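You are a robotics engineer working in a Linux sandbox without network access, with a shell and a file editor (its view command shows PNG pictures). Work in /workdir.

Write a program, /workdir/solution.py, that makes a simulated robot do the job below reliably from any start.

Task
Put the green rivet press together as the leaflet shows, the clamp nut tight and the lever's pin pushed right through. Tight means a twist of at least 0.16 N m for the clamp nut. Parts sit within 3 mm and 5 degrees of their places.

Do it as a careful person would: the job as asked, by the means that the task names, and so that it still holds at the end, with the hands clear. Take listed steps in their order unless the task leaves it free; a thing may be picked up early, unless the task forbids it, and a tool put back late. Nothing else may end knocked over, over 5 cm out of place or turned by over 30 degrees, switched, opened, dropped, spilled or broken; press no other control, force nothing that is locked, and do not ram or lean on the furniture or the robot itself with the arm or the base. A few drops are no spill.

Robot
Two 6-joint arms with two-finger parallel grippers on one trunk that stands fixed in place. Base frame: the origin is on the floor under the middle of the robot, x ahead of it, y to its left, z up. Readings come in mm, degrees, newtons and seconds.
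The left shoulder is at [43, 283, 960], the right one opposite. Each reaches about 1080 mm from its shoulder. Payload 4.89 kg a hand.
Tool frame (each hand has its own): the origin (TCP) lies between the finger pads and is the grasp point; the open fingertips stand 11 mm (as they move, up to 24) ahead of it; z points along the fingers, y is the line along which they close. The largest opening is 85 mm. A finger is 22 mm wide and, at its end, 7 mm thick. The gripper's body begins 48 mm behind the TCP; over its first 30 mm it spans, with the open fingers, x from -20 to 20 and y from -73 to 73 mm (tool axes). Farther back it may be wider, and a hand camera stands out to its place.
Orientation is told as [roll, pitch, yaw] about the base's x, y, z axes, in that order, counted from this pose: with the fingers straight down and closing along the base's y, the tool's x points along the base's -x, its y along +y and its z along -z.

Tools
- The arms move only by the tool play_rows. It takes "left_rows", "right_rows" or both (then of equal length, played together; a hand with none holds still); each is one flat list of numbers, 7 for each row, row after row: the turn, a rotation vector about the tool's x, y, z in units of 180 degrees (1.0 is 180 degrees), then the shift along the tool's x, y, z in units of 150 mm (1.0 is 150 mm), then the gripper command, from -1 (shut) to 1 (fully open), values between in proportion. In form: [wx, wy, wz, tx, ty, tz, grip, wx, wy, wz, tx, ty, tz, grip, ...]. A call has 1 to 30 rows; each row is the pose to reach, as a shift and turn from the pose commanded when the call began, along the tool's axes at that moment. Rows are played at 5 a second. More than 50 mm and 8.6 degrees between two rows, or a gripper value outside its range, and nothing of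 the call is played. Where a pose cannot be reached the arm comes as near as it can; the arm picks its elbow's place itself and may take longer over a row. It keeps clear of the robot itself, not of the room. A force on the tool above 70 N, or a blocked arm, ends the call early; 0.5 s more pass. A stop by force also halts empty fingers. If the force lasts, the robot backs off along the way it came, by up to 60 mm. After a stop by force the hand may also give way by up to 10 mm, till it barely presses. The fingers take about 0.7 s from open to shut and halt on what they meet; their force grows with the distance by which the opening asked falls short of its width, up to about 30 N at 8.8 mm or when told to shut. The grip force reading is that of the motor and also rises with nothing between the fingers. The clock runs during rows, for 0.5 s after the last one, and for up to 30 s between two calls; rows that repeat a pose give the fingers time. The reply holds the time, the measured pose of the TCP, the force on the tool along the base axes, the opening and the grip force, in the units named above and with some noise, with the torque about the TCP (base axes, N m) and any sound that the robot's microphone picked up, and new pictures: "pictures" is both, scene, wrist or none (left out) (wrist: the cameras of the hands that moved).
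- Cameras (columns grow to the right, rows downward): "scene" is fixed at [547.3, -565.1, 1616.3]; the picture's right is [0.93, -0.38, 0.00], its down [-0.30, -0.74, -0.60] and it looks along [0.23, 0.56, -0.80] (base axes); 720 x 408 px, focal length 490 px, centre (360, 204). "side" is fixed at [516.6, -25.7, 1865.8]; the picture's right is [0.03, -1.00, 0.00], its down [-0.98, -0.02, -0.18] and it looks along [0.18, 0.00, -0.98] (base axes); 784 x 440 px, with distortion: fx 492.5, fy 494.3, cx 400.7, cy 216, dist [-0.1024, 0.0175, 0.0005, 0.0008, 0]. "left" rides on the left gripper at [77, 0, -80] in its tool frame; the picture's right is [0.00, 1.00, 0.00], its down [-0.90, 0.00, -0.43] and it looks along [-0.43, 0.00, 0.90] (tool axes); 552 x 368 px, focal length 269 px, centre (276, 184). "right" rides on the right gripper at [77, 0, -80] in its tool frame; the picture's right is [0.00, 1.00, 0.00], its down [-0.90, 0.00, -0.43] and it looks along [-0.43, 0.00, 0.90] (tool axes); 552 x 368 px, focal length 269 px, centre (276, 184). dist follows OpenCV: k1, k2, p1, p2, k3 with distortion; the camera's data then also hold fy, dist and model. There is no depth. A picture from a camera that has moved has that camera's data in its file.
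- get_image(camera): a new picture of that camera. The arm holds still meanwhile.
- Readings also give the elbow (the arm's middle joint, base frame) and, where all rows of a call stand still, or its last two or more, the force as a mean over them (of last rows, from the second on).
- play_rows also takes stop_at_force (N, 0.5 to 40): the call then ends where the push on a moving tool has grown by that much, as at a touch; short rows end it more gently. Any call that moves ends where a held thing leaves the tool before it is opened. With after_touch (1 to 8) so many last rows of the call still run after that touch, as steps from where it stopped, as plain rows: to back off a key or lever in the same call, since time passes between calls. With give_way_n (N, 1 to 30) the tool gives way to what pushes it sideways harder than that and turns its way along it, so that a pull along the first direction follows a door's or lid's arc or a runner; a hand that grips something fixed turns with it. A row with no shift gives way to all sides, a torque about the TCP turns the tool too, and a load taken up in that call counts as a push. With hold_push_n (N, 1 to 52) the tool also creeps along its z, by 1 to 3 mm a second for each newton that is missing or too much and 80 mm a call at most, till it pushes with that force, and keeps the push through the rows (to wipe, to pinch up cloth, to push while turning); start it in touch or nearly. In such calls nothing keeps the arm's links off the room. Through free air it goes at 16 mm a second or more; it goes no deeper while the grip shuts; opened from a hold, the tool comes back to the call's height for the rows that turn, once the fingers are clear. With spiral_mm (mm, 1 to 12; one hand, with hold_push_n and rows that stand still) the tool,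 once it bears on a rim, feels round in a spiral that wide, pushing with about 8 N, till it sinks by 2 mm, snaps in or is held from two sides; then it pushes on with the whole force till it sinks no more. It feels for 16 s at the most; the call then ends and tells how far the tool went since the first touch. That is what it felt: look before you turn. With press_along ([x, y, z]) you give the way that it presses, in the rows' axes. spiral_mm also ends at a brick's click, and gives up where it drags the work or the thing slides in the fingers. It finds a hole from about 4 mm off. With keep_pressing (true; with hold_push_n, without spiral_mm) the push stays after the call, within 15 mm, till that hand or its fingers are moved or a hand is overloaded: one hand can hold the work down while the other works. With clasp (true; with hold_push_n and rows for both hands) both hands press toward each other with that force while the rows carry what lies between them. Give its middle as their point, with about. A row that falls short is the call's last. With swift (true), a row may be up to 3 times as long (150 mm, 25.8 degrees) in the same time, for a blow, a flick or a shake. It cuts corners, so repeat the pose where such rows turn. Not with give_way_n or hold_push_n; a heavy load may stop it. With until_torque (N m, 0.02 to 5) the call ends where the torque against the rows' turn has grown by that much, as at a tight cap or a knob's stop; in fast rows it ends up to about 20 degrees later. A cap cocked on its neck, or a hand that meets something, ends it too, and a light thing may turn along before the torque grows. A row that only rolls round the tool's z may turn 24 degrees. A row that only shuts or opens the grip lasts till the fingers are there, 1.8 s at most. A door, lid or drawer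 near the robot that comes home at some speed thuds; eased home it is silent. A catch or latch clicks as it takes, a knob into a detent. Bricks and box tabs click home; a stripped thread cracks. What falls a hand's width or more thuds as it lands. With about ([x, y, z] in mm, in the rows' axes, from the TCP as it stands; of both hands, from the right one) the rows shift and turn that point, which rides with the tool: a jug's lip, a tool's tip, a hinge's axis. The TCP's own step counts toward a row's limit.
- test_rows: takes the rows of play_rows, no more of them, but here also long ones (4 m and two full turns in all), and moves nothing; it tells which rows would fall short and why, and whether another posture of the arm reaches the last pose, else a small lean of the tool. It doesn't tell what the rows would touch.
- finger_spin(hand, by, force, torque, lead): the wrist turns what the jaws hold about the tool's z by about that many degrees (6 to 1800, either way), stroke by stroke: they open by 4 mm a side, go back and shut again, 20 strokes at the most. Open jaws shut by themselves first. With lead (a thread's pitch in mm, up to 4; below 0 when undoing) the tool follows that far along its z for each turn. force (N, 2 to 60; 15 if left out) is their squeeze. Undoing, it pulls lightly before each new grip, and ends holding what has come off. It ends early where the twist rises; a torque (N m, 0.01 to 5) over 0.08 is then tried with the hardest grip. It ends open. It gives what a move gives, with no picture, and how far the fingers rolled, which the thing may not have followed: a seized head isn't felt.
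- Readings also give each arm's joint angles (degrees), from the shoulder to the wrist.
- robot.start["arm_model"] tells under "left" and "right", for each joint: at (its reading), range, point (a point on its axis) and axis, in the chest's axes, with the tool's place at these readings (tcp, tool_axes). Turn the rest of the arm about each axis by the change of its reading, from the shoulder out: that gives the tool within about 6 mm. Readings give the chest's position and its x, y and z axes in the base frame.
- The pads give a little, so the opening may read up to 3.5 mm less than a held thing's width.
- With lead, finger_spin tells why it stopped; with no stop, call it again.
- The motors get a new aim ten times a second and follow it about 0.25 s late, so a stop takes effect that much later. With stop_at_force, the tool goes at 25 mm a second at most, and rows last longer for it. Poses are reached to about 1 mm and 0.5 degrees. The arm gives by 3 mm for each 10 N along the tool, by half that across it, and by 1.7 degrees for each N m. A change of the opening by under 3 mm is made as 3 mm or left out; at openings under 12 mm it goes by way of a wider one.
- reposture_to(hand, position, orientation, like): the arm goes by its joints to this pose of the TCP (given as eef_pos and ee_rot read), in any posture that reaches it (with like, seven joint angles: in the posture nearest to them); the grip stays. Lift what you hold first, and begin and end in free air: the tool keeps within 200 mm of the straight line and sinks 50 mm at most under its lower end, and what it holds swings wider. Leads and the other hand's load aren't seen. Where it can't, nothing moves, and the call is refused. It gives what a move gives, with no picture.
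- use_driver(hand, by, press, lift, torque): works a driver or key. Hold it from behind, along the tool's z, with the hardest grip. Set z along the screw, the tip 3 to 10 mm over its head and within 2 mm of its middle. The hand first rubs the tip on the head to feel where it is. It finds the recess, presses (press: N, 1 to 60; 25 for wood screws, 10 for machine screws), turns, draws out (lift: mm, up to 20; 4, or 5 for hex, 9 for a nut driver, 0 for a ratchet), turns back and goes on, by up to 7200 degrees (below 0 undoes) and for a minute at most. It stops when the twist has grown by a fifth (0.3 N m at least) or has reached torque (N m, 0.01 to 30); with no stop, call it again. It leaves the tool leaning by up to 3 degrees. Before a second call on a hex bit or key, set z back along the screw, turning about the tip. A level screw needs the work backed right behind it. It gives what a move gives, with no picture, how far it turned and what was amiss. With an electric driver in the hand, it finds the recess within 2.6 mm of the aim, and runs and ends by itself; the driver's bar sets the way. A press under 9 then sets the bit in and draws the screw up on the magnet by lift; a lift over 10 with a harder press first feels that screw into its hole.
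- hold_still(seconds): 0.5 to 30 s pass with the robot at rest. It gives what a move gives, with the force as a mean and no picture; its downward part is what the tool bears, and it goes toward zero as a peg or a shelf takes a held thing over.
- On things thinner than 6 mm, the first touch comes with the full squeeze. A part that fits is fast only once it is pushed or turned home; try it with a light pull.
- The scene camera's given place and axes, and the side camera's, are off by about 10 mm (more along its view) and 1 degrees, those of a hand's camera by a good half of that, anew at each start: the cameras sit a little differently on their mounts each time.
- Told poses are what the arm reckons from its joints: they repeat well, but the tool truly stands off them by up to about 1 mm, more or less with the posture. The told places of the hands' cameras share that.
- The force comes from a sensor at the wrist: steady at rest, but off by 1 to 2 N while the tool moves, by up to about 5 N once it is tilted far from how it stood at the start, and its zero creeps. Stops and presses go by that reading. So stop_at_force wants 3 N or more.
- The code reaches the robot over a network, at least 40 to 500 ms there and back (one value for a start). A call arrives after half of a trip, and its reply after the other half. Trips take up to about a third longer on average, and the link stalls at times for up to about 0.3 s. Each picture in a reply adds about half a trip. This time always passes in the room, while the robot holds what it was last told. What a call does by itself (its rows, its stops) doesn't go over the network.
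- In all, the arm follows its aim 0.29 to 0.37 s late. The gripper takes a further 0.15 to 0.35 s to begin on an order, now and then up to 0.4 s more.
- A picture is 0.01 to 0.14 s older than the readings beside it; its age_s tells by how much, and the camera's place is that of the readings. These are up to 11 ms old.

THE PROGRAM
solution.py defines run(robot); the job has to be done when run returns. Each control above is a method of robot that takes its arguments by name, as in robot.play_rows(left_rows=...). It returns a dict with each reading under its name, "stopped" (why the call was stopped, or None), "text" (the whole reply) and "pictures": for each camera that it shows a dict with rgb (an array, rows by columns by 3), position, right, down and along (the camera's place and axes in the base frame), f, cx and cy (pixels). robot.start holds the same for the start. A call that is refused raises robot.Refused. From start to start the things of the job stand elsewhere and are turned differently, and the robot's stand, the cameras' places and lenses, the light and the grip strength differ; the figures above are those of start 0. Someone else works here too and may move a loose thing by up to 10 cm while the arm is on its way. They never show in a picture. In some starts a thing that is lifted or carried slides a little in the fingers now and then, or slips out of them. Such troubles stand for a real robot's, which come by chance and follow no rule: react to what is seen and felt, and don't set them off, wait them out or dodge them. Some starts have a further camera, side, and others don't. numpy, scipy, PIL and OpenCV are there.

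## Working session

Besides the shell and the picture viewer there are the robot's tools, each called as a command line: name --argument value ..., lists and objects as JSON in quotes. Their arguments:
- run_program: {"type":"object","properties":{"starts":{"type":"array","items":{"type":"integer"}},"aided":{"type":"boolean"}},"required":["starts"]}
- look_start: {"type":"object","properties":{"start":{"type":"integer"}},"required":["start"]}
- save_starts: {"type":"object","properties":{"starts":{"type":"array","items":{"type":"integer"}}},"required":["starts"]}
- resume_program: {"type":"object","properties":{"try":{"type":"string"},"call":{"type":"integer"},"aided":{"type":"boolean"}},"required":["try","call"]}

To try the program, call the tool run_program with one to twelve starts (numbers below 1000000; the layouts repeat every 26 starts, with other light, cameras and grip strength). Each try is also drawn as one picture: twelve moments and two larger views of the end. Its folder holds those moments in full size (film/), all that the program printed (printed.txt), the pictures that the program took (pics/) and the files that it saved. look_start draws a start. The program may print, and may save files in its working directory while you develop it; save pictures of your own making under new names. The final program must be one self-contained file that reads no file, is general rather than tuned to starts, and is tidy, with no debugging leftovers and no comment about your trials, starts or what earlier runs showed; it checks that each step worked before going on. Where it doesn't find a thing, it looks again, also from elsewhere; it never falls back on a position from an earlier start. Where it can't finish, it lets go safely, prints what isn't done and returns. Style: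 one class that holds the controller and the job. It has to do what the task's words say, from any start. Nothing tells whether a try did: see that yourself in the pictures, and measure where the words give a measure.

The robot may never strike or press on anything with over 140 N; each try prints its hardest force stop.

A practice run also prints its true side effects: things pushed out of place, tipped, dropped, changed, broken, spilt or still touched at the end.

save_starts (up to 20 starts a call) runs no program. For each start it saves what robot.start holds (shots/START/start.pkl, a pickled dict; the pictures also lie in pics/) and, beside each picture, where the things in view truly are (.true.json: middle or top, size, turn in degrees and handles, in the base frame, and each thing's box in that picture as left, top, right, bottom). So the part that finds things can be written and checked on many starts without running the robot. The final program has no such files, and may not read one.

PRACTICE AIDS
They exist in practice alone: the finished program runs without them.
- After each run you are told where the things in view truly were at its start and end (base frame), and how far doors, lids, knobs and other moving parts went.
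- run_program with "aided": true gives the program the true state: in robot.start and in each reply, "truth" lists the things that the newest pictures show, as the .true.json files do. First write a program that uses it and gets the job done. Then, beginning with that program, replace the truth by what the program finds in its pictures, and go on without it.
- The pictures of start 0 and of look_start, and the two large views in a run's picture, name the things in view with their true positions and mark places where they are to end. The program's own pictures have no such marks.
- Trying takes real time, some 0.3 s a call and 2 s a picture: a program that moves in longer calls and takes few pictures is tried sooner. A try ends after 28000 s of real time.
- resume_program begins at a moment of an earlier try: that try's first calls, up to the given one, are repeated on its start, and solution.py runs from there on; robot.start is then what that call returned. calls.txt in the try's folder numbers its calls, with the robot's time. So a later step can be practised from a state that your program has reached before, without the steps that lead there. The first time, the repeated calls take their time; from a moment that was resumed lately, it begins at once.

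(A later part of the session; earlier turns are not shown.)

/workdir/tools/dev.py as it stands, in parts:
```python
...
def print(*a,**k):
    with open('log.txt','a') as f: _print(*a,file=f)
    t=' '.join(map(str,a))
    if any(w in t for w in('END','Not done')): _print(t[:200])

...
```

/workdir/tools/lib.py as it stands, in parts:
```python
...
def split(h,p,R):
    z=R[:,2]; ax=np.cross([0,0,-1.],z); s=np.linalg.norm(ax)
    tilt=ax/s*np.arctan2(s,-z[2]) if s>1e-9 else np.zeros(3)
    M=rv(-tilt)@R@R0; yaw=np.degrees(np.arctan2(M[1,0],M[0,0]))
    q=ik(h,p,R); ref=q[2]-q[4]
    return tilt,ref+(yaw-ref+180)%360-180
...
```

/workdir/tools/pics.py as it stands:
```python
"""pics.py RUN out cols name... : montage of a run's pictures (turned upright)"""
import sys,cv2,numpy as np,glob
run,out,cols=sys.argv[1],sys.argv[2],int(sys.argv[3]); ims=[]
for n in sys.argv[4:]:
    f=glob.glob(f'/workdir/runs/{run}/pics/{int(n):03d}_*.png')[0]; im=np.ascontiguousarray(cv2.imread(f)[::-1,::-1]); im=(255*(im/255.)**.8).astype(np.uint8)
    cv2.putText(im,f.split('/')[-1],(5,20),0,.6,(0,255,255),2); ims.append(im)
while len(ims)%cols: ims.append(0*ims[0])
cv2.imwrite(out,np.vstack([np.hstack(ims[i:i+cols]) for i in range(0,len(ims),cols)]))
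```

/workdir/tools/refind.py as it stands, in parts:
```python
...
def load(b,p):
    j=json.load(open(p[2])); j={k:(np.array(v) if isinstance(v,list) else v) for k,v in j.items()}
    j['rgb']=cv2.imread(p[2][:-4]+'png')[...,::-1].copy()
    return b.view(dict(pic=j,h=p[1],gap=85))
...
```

View /tmp/m75.png

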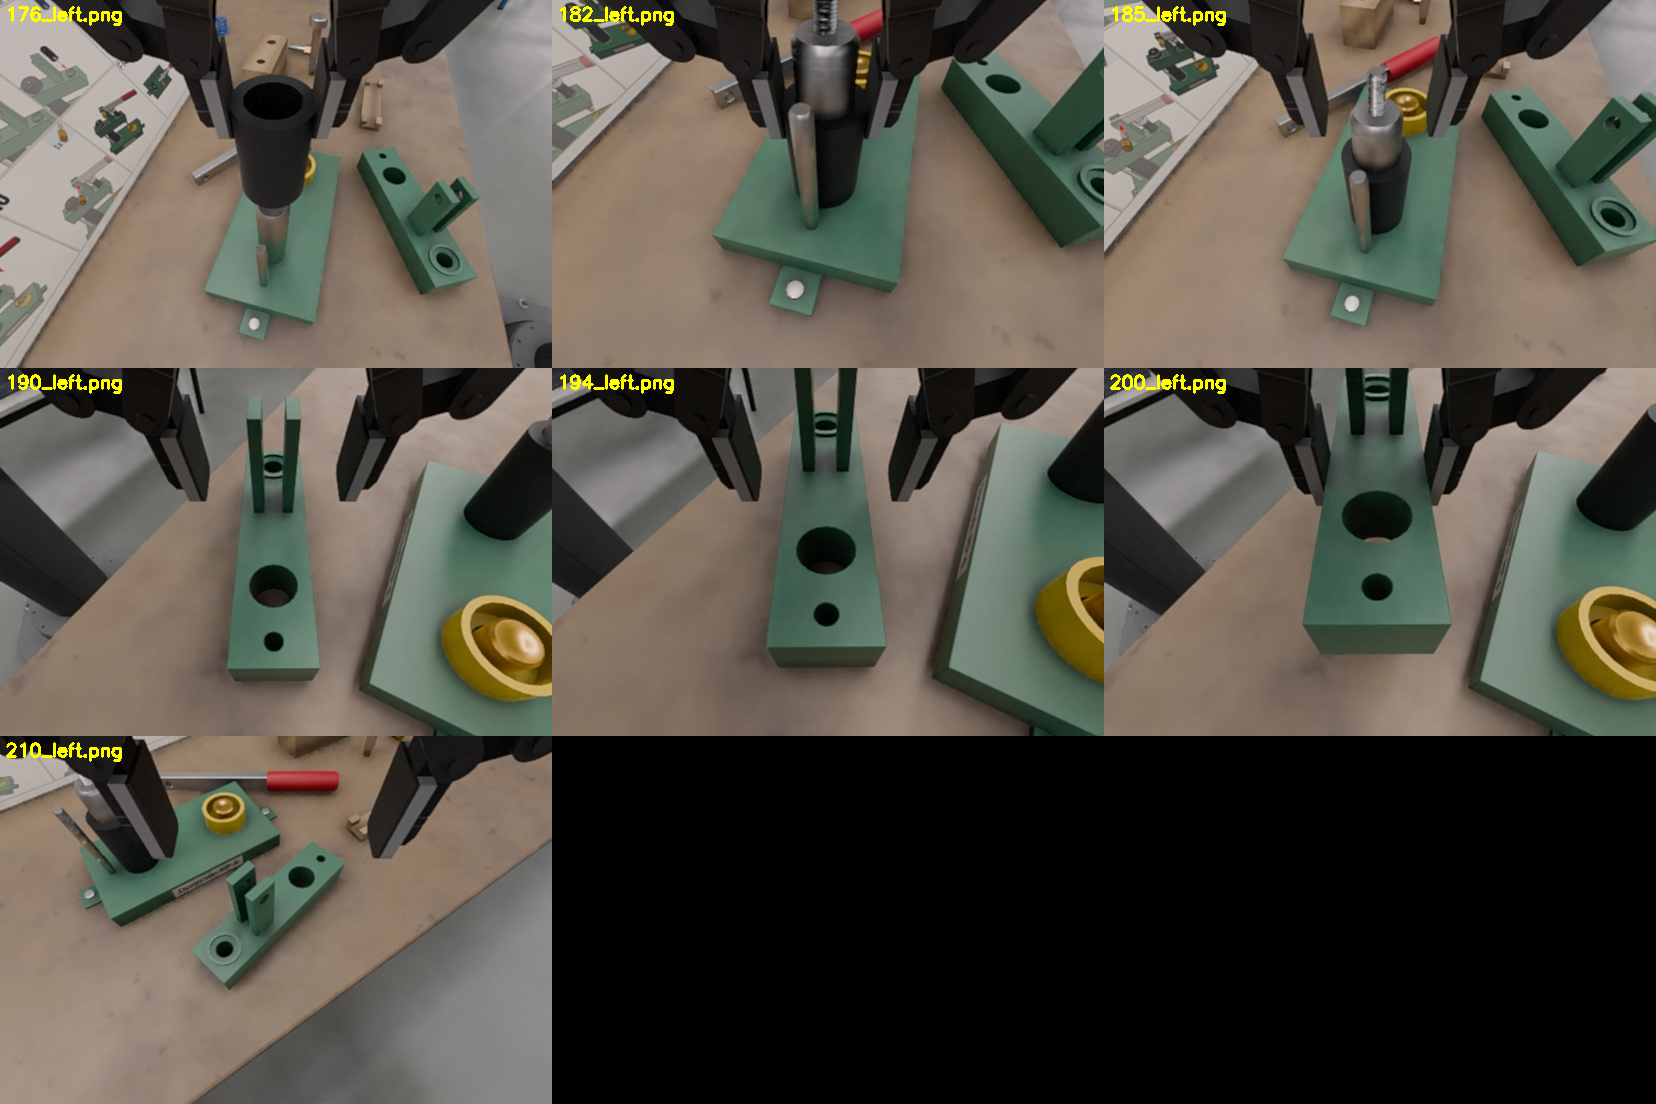

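View /tmp/m82.png

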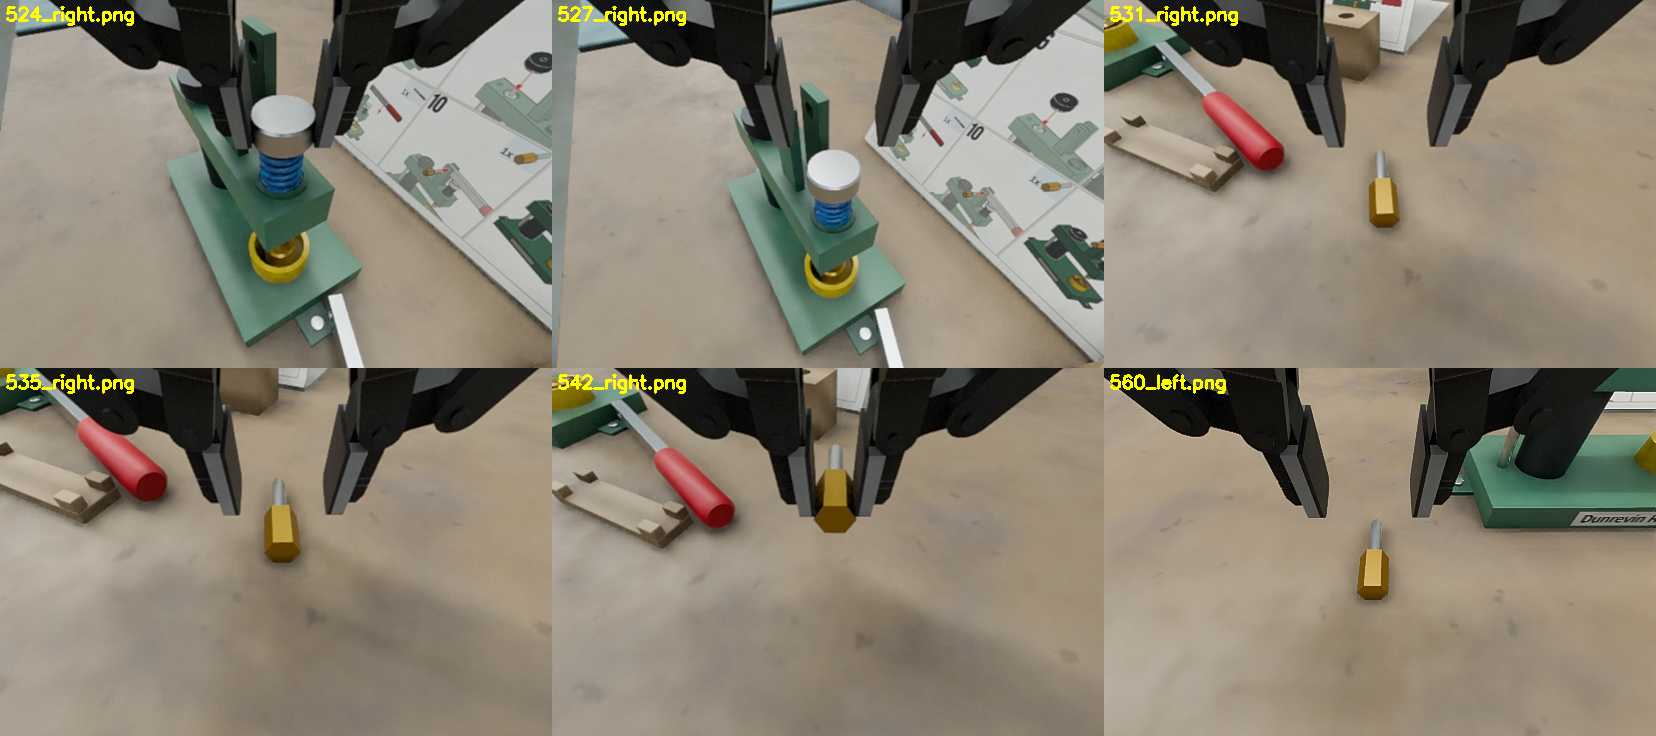

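```bash
cd /workdir; a=$(ls runs/052_start82/pics | grep png | cut -c1-3 | awk '$1>=570' | head -9); python tools/pics.py 052_start82 /tmp/m82.png 3 $a
python - <<'E'
import cv2,glob,numpy as np
ims=[]
for d in sorted(glob.glob('/workdir/runs/052_start*')):
    f=sorted(glob.glob(d+'/pics/*_left.png'))[-1]; im=np.ascontiguousarray(cv2.imread(f)[::-1,::-1]); im=(255*(im/255.)**.8).astype(np.uint8)
    cv2.putText(im,d.split('/')[-1],(5,20),0,.6,(0,255,255),2); ims.append(im)
cv2.imwrite('/tmp/ends.png',np.vstack([np.hstack(ims[i:i+3]) for i in range(0,12,3)]))
E
grep -n "^TIGHT" solution.py; cmp solution.py runs/052_start75/solution.py && echo same
```

```text
457:TIGHT = 0.23
same
```

View /tmp/m82.png

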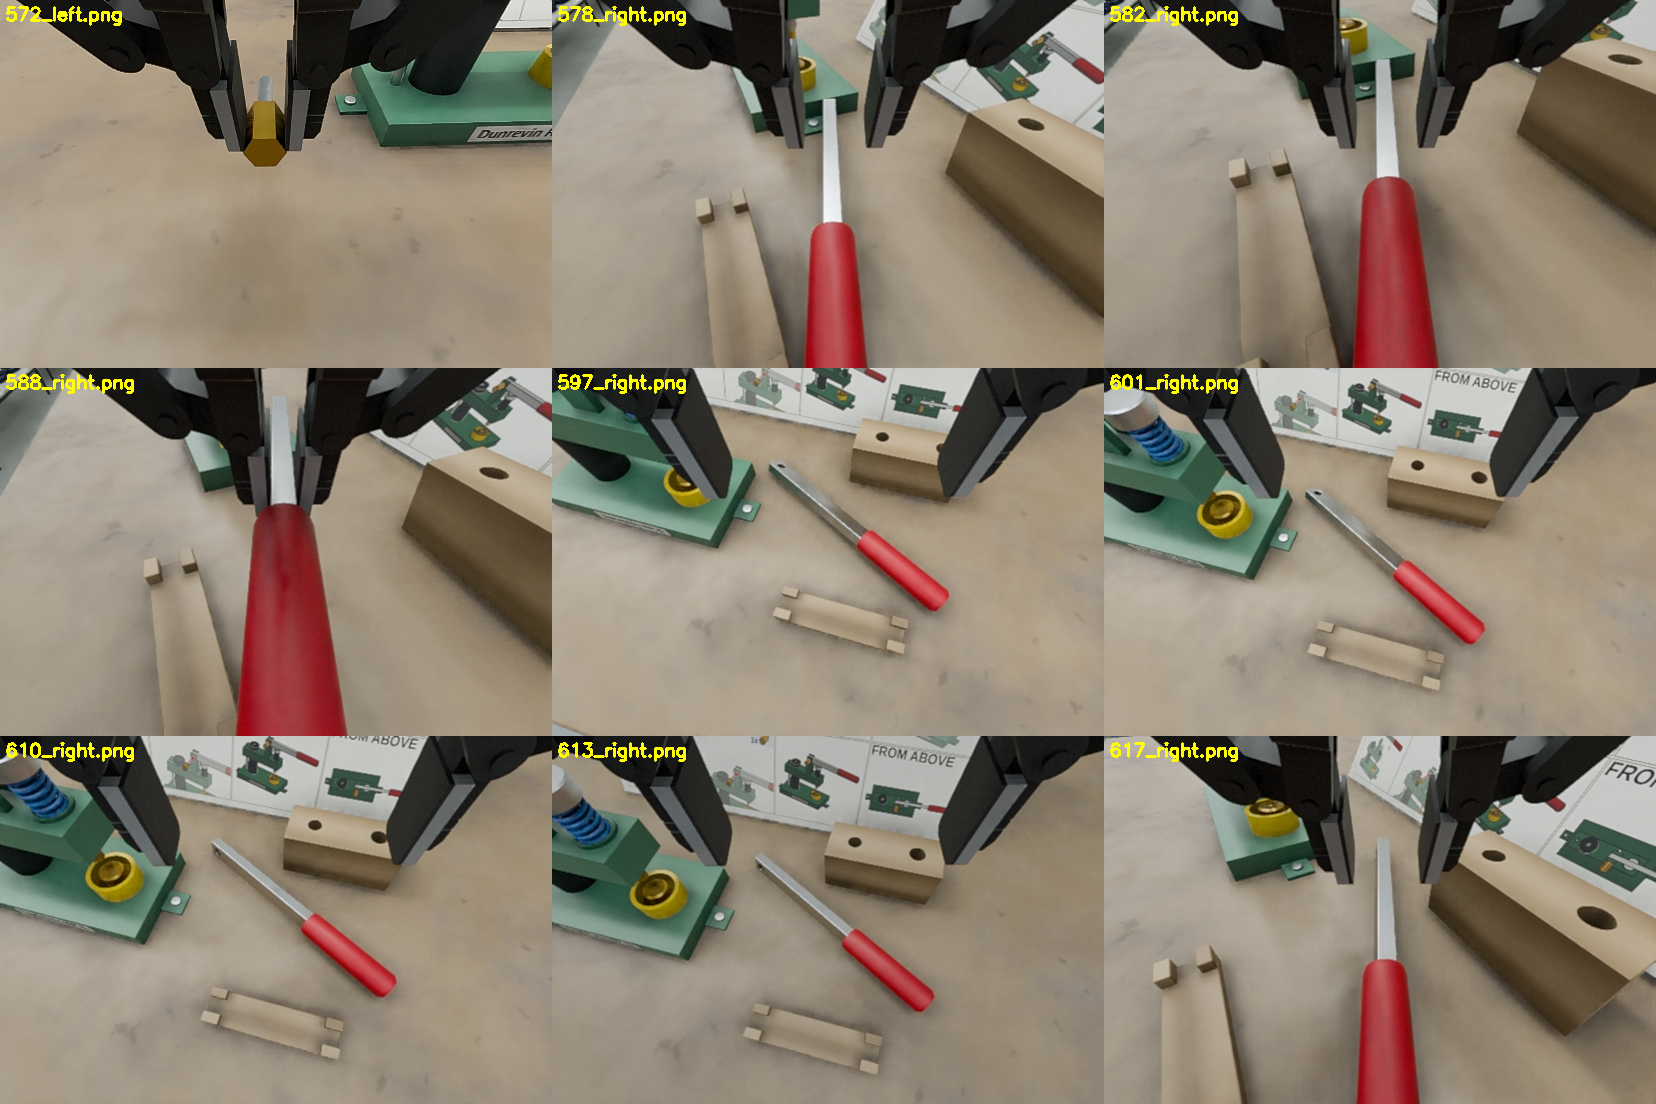

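View /tmp/ends.png

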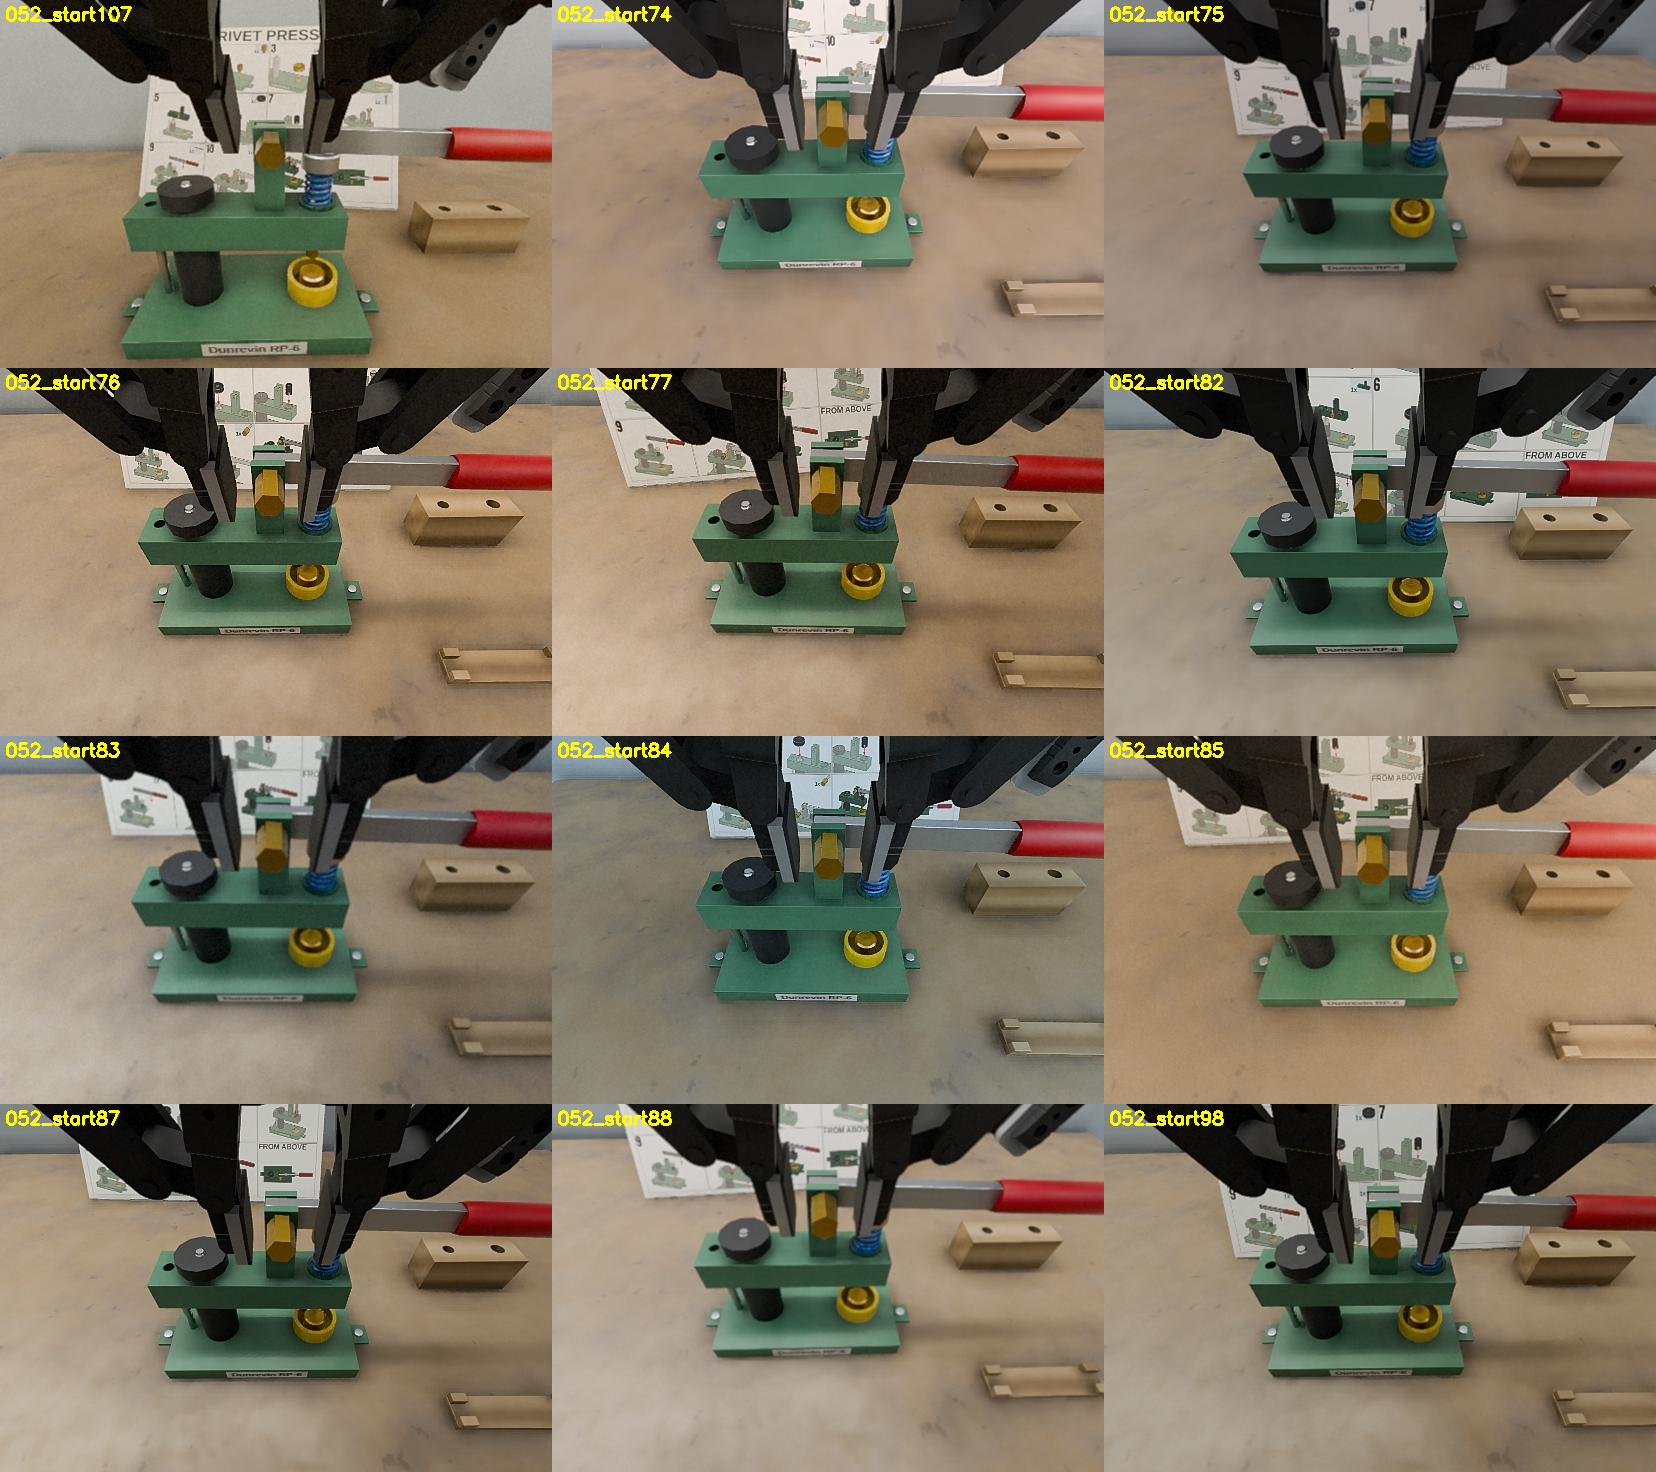

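run_program --starts '[89,90,91,92,93,94,95,96,97,99,104,105]'

```text
start 89: the program ran to its end; ended at 1541 s after 638 calls; force stops 0; side effects: none; picture: runs/053_start89/film.png
truly, at the start (base frame, mm): brass rivet die middle [880.0, -170.0, 793.0], turned -90.0 degrees; die guard middle [660.0, 248.0, 749.0], turned -60.0 degrees; column collar middle [682.0, 160.0, 770.0], turned 116.0 degrees; press head middle [944.0, 191.0, 786.0], turned 146.0 degrees; return spring middle [996.0, -35.0, 755.0], turned -146.0 degrees; press ram middle [889.0, -49.0, 787.0], turned -125.0 degrees; press lever middle [706.0, -104.0, 751.0], turned -33.0 degrees; pivot pin middle [778.0, -359.0, 748.0], turned -95.0 degrees; clamp nut middle [810.0, 297.0, 748.0], turned -108.0 degrees
truly, at the end (base frame, mm): brass rivet die middle [790.0, 0.0, 763.0], turned -135.0 degrees; die guard middle [790.0, 0.0, 769.0], turned -76.0 degrees; column collar middle [790.0, 100.0, 790.0], turned 55.0 degrees; press head middle [790.0, 61.0, 866.0], turned -90.0 degrees; return spring middle [789.0, 0.0, 864.0], turned -102.0 degrees; press ram middle [790.0, 0.0, 844.0], turned -36.0 degrees; press lever middle [789.0, -65.0, 898.0], turned -90.0 degrees; pivot pin middle [779.0, 37.0, 901.0], turned -90.0 degrees; clamp nut middle [790.0, 100.0, 858.0], turned -141.0 degrees
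spring: the spring does not go in
The press is put together.

start 90: the program ran to its end; ended at 1398 s after 546 calls; force stops 0; side effects: none; picture: runs/053_start90/film.png
truly, at the start (base frame, mm): brass rivet die middle [880.0, -70.0, 793.0], turned -90.0 degrees; die guard middle [800.0, 299.0, 749.0], turned -75.0 degrees; column collar middle [628.0, 168.0, 770.0], turned 6.0 degrees; press head middle [747.0, 462.0, 786.0], turned 109.0 degrees; return spring middle [965.0, -8.0, 755.0], turned 142.0 degrees; press ram middle [721.0, 156.0, 787.0], turned -113.0 degrees; press lever middle [702.0, -4.0, 751.0], turned 155.0 degrees; pivot pin middle [986.0, -175.0, 748.0], turned -71.0 degrees; clamp nut middle [949.0, 285.0, 748.0], turned -25.0 degrees
truly, at the end (base frame, mm): brass rivet die middle [790.0, 100.0, 763.0], turned -90.0 degrees; die guard middle [790.0, 100.0, 769.0], turned -45.0 degrees; column collar middle [790.0, 200.0, 790.0], turned 82.0 degrees; press head middle [790.0, 160.0, 866.0], turned -90.0 degrees; return spring middle [791.0, 100.0, 864.0], turned -157.0 degrees; press ram middle [790.0, 100.0, 844.0], turned -38.0 degrees; press lever middle [790.0, 33.0, 897.0], turned -90.0 degrees; pivot pin middle [780.0, 135.0, 901.0], turned -89.0 degrees; clamp nut middle [790.0, 200.0, 858.0], turned -58.0 degrees
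The press is put together.

start 91: the program ran to its end; ended at 1273 s after 538 calls; force stops 0; side effects: none; picture: runs/053_start91/film.png
truly, at the start (base frame, mm): brass rivet die middle [880.0, -270.0, 793.0], turned -90.0 degrees; die guard middle [704.0, 135.0, 749.0], turned -82.0 degrees; column collar middle [912.0, -104.0, 770.0], turned -145.0 degrees; press head middle [688.0, 292.0, 786.0], turned -74.0 degrees; return spring middle [775.0, -345.0, 755.0], turned -174.0 degrees; press ram middle [945.0, -321.0, 787.0], turned -127.0 degrees; press lever middle [736.0, -166.0, 751.0], turned 158.0 degrees; pivot pin middle [917.0, -422.0, 748.0], turned -74.0 degrees; clamp nut middle [959.0, 278.0, 748.0], turned 60.0 degrees
truly, at the end (base frame, mm): brass rivet die middle [790.0, -100.0, 763.0], turned -135.0 degrees; die guard middle [790.0, -99.0, 769.0], turned -66.0 degrees; column collar middle [790.0, 0.0, 790.0], turned -102.0 degrees; press head middle [790.0, -39.0, 866.0], turned -90.0 degrees; return spring middle [790.0, -101.0, 864.0], turned -84.0 degrees; press ram middle [790.0, -100.0, 844.0], turned -7.0 degrees; press lever middle [790.0, -166.0, 897.0], turned -90.0 degrees; pivot pin middle [779.0, -64.0, 901.0], turned -90.0 degrees; clamp nut middle [790.0, 0.0, 858.0], turned 11.0 degrees
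The press is put together.

start 92: the program ran to its end; ended at 1369 s after 552 calls; force stops 0; side effects: none; picture: runs/053_start92/film.png
truly, at the start (base frame, mm): brass rivet die middle [880.0, -270.0, 793.0], turned -90.0 degrees; die guard middle [682.0, 94.0, 749.0], turned 141.0 degrees; column collar middle [809.0, 301.0, 770.0], turned 97.0 degrees; press head middle [662.0, 181.0, 786.0], turned 7.0 degrees; return spring middle [911.0, -142.0, 755.0], turned 51.0 degrees; press ram middle [679.0, -91.0, 787.0], turned 123.0 degrees; press lever middle [705.0, -310.0, 758.0], turned -90.0 degrees; pivot pin middle [958.0, -326.0, 748.0], turned -88.0 degrees; clamp nut middle [970.0, 54.0, 748.0], turned -162.0 degrees
truly, at the end (base frame, mm): brass rivet die middle [790.0, -100.0, 763.0], turned -135.0 degrees; die guard middle [790.0, -100.0, 769.0], turned 125.0 degrees; column collar middle [790.0, 0.0, 790.0], turned 20.0 degrees; press head middle [790.0, -39.0, 866.0], turned -91.0 degrees; return spring middle [789.0, -101.0, 864.0], turned 97.0 degrees; press ram middle [789.0, -100.0, 844.0], turned -149.0 degrees; press lever middle [789.0, -166.0, 898.0], turned -90.0 degrees; pivot pin middle [779.0, -64.0, 901.0], turned -90.0 degrees; clamp nut middle [790.0, 0.0, 858.0], turned 165.0 degrees
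The press is put together.

start 93: the program ran to its end; ended at 1314 s after 497 calls; force stops 0; side effects: none; picture: runs/053_start93/film.png
truly, at the start (base frame, mm): brass rivet die middle [880.0, -170.0, 793.0], turned -90.0 degrees; die guard middle [899.0, 342.0, 749.0], turned -82.0 degrees; column collar middle [924.0, 162.0, 770.0], turned 162.0 degrees; press head middle [709.0, 305.0, 786.0], turned 46.0 degrees; return spring middle [772.0, -288.0, 755.0], turned 69.0 degrees; press ram middle [932.0, -82.0, 787.0], turned 170.0 degrees; press lever middle [705.0, -210.0, 758.0], turned -90.0 degrees; pivot pin middle [779.0, -209.0, 748.0], turned -110.0 degrees; clamp nut middle [924.0, 249.0, 748.0], turned -171.0 degrees
truly, at the end (base frame, mm): brass rivet die middle [790.0, 0.0, 763.0], turned -135.0 degrees; die guard middle [790.0, 0.0, 769.0], turned -127.0 degrees; column collar middle [790.0, 100.0, 790.0], turned 134.0 degrees; press head middle [790.0, 60.0, 866.0], turned -90.0 degrees; return spring middle [790.0, -1.0, 864.0], turned 159.0 degrees; press ram middle [790.0, 0.0, 844.0], turned -145.0 degrees; press lever middle [790.0, -67.0, 897.0], turned -90.0 degrees; pivot pin middle [779.0, 35.0, 901.0], turned -90.0 degrees; clamp nut middle [790.0, 100.0, 858.0], turned 157.0 degrees
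The press is put together.

start 94: the program ran to its end; ended at 1292 s after 554 calls; force stops 0; side effects: none; picture: runs/053_start94/film.png
truly, at the start (base frame, mm): brass rivet die middle [880.0, -170.0, 793.0], turned -90.0 degrees; die guard middle [940.0, 253.0, 749.0], turned 136.0 degrees; column collar middle [748.0, 419.0, 770.0], turned 38.0 degrees; press head middle [703.0, 260.0, 786.0], turned -168.0 degrees; return spring middle [622.0, 60.0, 755.0], turned 2.0 degrees; press ram middle [684.0, -103.0, 787.0], turned 72.0 degrees; press lever middle [657.0, -288.0, 751.0], turned 110.0 degrees; pivot pin middle [826.0, -295.0, 748.0], turned -66.0 degrees; clamp nut middle [911.0, 132.0, 748.0], turned -118.0 degrees
truly, at the end (base frame, mm): brass rivet die middle [790.0, 0.0, 763.0], turned -135.0 degrees; die guard middle [790.0, 0.0, 769.0], turned 136.0 degrees; column collar middle [790.0, 100.0, 790.0], turned -53.0 degrees; press head middle [790.0, 61.0, 866.0], turned -90.0 degrees; return spring middle [791.0, 0.0, 864.0], turned 63.0 degrees; press ram middle [790.0, 0.0, 844.0], turned 147.0 degrees; press lever middle [789.0, -66.0, 898.0], turned -90.0 degrees; pivot pin middle [779.0, 36.0, 901.0], turned -89.0 degrees; clamp nut middle [790.0, 100.0, 858.0], turned -117.0 degrees
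head: the head has slipped out
The press is put together.

start 95: the program ran to its end; ended at 1451 s after 537 calls; force stops 0; side effects: none; picture: runs/053_start95/film.png
truly, at the start (base frame, mm): brass rivet die middle [880.0, -220.0, 793.0], turned -90.0 degrees; die guard middle [985.0, 295.0, 749.0], turned 48.0 degrees; column collar middle [662.0, -3.0, 770.0], turned 63.0 degrees; press head middle [794.0, 367.0, 786.0], turned -150.0 degrees; return spring middle [607.0, -154.0, 755.0], turned 78.0 degrees; press ram middle [725.0, 20.0, 787.0], turned 126.0 degrees; press lever middle [705.0, -260.0, 758.0], turned -90.0 degrees; pivot pin middle [790.0, -261.0, 748.0], turned -72.0 degrees; clamp nut middle [829.0, 191.0, 748.0], turned 57.0 degrees
truly, at the end (base frame, mm): brass rivet die middle [790.0, -50.0, 763.0], turned -135.0 degrees; die guard middle [790.0, -51.0, 769.0], turned 48.0 degrees; column collar middle [790.0, 50.0, 790.0], turned 106.0 degrees; press head middle [790.0, 11.0, 866.0], turned -90.0 degrees; return spring middle [789.0, -50.0, 864.0], turned 152.0 degrees; press ram middle [789.0, -50.0, 844.0], turned -175.0 degrees; press lever middle [790.0, -116.0, 897.0], turned -90.0 degrees; pivot pin middle [779.0, -14.0, 901.0], turned -90.0 degrees; clamp nut middle [790.0, 50.0, 858.0], turned 8.0 degrees
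The press is put together.

start 96: the program ran to its end; ended at 1571 s after 657 calls; force stops 0; side effects: none; picture: runs/053_start96/film.png
truly, at the start (base frame, mm): brass rivet die middle [880.0, -270.0, 793.0], turned -90.0 degrees; die guard middle [899.0, 104.0, 749.0], turned -8.0 degrees; column collar middle [709.0, -12.0, 770.0], turned 167.0 degrees; press head middle [689.0, 125.0, 786.0], turned 64.0 degrees; return spring middle [979.0, -320.0, 755.0], turned -73.0 degrees; press ram middle [904.0, -123.0, 787.0], turned -6.0 degrees; press lever middle [635.0, -249.0, 751.0], turned -108.0 degrees; pivot pin middle [764.0, -443.0, 748.0], turned -118.0 degrees; clamp nut middle [956.0, 287.0, 748.0], turned -91.0 degrees
truly, at the end (base frame, mm): brass rivet die middle [790.0, -100.0, 763.0], turned -45.0 degrees; die guard middle [791.0, -100.0, 769.0], turned 6.0 degrees; column collar middle [790.0, 0.0, 790.0], turned -149.0 degrees; press head middle [790.0, -40.0, 866.0], turned -90.0 degrees; return spring middle [790.0, -101.0, 864.0], turned 76.0 degrees; press ram middle [790.0, -100.0, 844.0], turned 68.0 degrees; press lever middle [790.0, -166.0, 897.0], turned -90.0 degrees; pivot pin middle [779.0, -64.0, 901.0], turned -90.0 degrees; clamp nut middle [790.0, 0.0, 858.0], turned -139.0 degrees
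spring: the right hand was stopped on its way
spring: the spring has slipped out
The press is put together.

start 97: the program ran to its end; ended at 1405 s after 571 calls; force stops 0; side effects: none; picture: runs/053_start97/film.png
truly, at the start (base frame, mm): brass rivet die middle [930.0, -120.0, 793.0], turned -90.0 degrees; die guard middle [976.0, 493.0, 749.0], turned -165.0 degrees; column collar middle [868.0, -53.0, 770.0], turned 56.0 degrees; press head middle [979.0, 165.0, 786.0], turned 76.0 degrees; return spring middle [764.0, -12.0, 755.0], turned 92.0 degrees; press ram middle [691.0, 22.0, 787.0], turned -56.0 degrees; press lever middle [755.0, -160.0, 758.0], turned -90.0 degrees; pivot pin middle [938.0, -286.0, 748.0], turned -100.0 degrees; clamp nut middle [733.0, 268.0, 748.0], turned 153.0 degrees
truly, at the end (base frame, mm): brass rivet die middle [840.0, 50.0, 763.0], turned -60.0 degrees; die guard middle [840.0, 50.0, 769.0], turned -165.0 degrees; column collar middle [840.0, 150.0, 790.0], turned 11.0 degrees; press head middle [840.0, 111.0, 866.0], turned -90.0 degrees; return spring middle [841.0, 49.0, 864.0], turned 78.0 degrees; press ram middle [841.0, 50.0, 844.0], turned -132.0 degrees; press lever middle [839.0, -17.0, 898.0], turned -90.0 degrees; pivot pin middle [830.0, 86.0, 901.0], turned -89.0 degrees; clamp nut middle [840.0, 150.0, 858.0], turned 119.0 degrees
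The press is put together.

start 99: the program ran to its end; ended at 1454 s after 661 calls; force stops 0; side effects: none; picture: runs/053_start99/film.png
truly, at the start (base frame, mm): brass rivet die middle [880.0, -170.0, 793.0], turned -90.0 degrees; die guard middle [922.0, 246.0, 749.0], turned -109.0 degrees; column collar middle [950.0, 102.0, 770.0], turned 95.0 degrees; press head middle [658.0, 6.0, 786.0], turned -54.0 degrees; return spring middle [757.0, -358.0, 755.0], turned -60.0 degrees; press ram middle [785.0, -212.0, 787.0], turned 76.0 degrees; press lever middle [674.0, -239.0, 751.0], turned -74.0 degrees; pivot pin middle [888.0, -336.0, 748.0], turned -112.0 degrees; clamp nut middle [799.0, 268.0, 748.0], turned 166.0 degrees
truly, at the end (base frame, mm): brass rivet die middle [790.0, 0.0, 763.0], turned -90.0 degrees; die guard middle [790.0, 0.0, 769.0], turned -105.0 degrees; column collar middle [790.0, 100.0, 790.0], turned 65.0 degrees; press head middle [790.0, 60.0, 866.0], turned -90.0 degrees; return spring middle [790.0, -1.0, 864.0], turned 44.0 degrees; press ram middle [790.0, -1.0, 844.0], turned 167.0 degrees; press lever middle [790.0, -67.0, 897.0], turned -90.0 degrees; pivot pin middle [779.0, 36.0, 901.0], turned -89.0 degrees; clamp nut middle [790.0, 100.0, 858.0], turned 132.0 degrees
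head: the head has slipped out
nut: the nut does not go in
spring: the spring does not sit in its place
The press is put together.

start 104: the program ran to its end; ended at 5424 s after 1362 calls; force stops 0; side effects: rp spring on the floor; picture: runs/053_start104/film.png
truly, at the start (base frame, mm): brass rivet die middle [880.0, -170.0, 793.0], turned -90.0 degrees; die guard middle [939.0, 460.0, 749.0], turned 9.0 degrees; column collar middle [800.0, 231.0, 770.0], turned -59.0 degrees; press head middle [663.0, 202.0, 786.0], turned 111.0 degrees; return spring middle [640.0, -183.0, 755.0], turned 106.0 degrees; press ram middle [892.0, 88.0, 787.0], turned -140.0 degrees; press lever middle [705.0, -210.0, 758.0], turned -90.0 degrees; pivot pin middle [894.0, -302.0, 748.0], turned -79.0 degrees; clamp nut middle [1026.0, 346.0, 748.0], turned 59.0 degrees
truly, at the end (base frame, mm): brass rivet die middle [790.0, 0.0, 763.0], turned -135.0 degrees; die guard middle [790.0, 1.0, 769.0], turned -6.0 degrees; column collar middle [790.0, 101.0, 790.0], turned -89.0 degrees; press head middle [790.0, 61.0, 866.0], turned -90.0 degrees; return spring middle [355.0, -469.0, 11.0], turned -142.0 degrees; press ram middle [892.0, 88.0, 787.0], turned -140.0 degrees; press lever middle [705.0, -210.0, 758.0], turned -90.0 degrees; pivot pin middle [894.0, -302.0, 748.0], turned -79.0 degrees; clamp nut middle [790.0, 100.0, 858.0], turned 40.0 degrees
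spring: the right hand was stopped on its way
spring: the spring is not to be seen
spring: the spring is not to be seen
spring: the spring is not to be seen
spring: the spring is not to be seen
spring: the spring is not to be seen
spring: the spring is not to be seen
spring: the spring is not to be seen
spring: the spring is not to be seen
spring: the spring is not to be seen
spring: the spring is not to be seen
spring: the spring is not to be seen
spring: the spring is not to be seen
spring: the spring is not to be seen
spring: the spring is not to be seen
Not done: spring, ram, lever, pin, straightening

start 105: the program ran to its end; ended at 1603 s after 611 calls; force stops 0; side effects: none; picture: runs/053_start105/film.png
truly, at the start (base frame, mm): brass rivet die middle [930.0, -220.0, 793.0], turned -90.0 degrees; die guard middle [762.0, 192.0, 749.0], turned -65.0 degrees; column collar middle [1058.0, 261.0, 770.0], turned 147.0 degrees; press head middle [992.0, 64.0, 786.0], turned 127.0 degrees; return spring middle [876.0, 168.0, 755.0], turned 89.0 degrees; press ram middle [818.0, -293.0, 787.0], turned -124.0 degrees; press lever middle [755.0, -260.0, 758.0], turned -90.0 degrees; pivot pin middle [989.0, -311.0, 748.0], turned -67.0 degrees; clamp nut middle [948.0, 332.0, 748.0], turned -11.0 degrees
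truly, at the end (base frame, mm): brass rivet die middle [840.0, -50.0, 763.0], turned -91.0 degrees; die guard middle [840.0, -49.0, 769.0], turned -65.0 degrees; column collar middle [840.0, 50.0, 790.0], turned 90.0 degrees; press head middle [840.0, 10.0, 866.0], turned -90.0 degrees; return spring middle [841.0, -52.0, 864.0], turned 179.0 degrees; press ram middle [840.0, -50.0, 844.0], turned -62.0 degrees; press lever middle [840.0, -116.0, 898.0], turned -90.0 degrees; pivot pin middle [830.0, -14.0, 901.0], turned -90.0 degrees; clamp nut middle [840.0, 50.0, 858.0], turned -69.0 degrees
head: the left hand was stopped on its way
head: the head has slipped out
nut: the left hand was stopped on its way
The press is put together.
```

View /workdir/runs/053_start104/film.png

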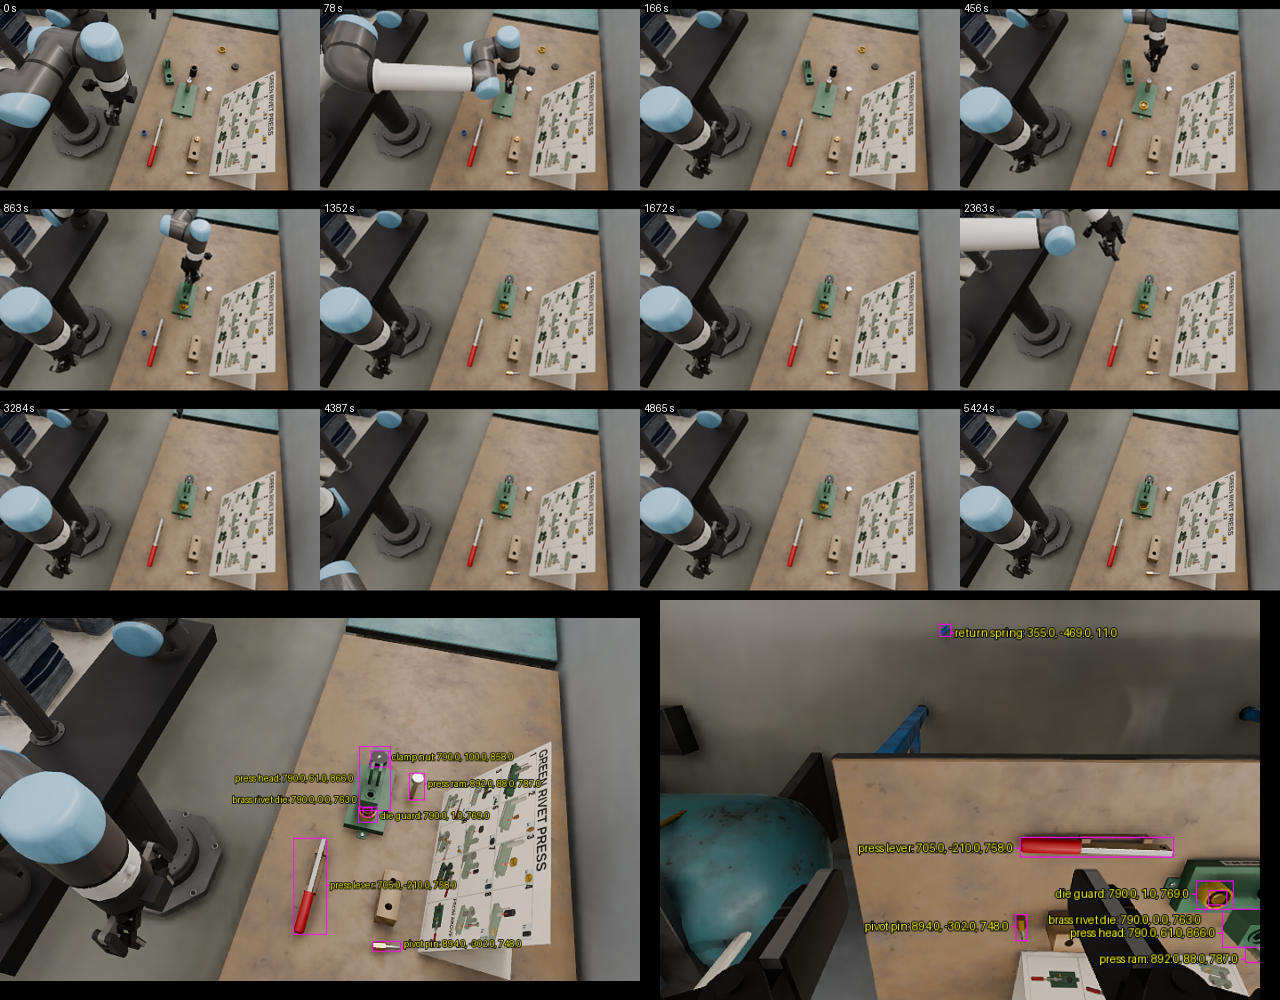

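```bash
cd /workdir; python - <<'E'
import glob,json
for run in ('053_start104',):
  for f in sorted(glob.glob(f'/workdir/runs/{run}/pics/*.json'),key=lambda f:int(f.split('/')[-1].split('_')[0])):
    n=int(f.split('/')[-1].split('_')[0])
    if 300<n<460: print(f.split('/')[-1],json.load(open(f))['position'])
E
a=$(ls runs/053_start104/pics | grep png | cut -d_ -f1 | sort -n | awk '$1>=330' | head -9); python tools/pics.py 053_start104 /tmp/m104.png 3 $a
```

```text
389_left.json [757.3, 170.5, 993.6]
397_right.json [547.5, -184.2, 898.8]
400_right.json [548.0, -183.2, 865.9]
406_right.json [547.9, -183.0, 888.5]
416_right.json [532.4, -226.6, 983.0]
421_left.json [474.8, 109.2, 980.2]
426_right.json [552.0, -434.0, 993.2]
432_left.json [605.0, 155.2, 995.3]
435_left.json [612.5, 290.0, 1169.4]
439_left.json [850.1, 407.3, 1129.5]
442_left.json [554.1, 90.1, 1145.2]
449_right.json [612.6, -190.2, 1168.5]
452_right.json [850.6, -307.3, 1128.9]
455_right.json [554.7, 9.1, 1143.5]
```

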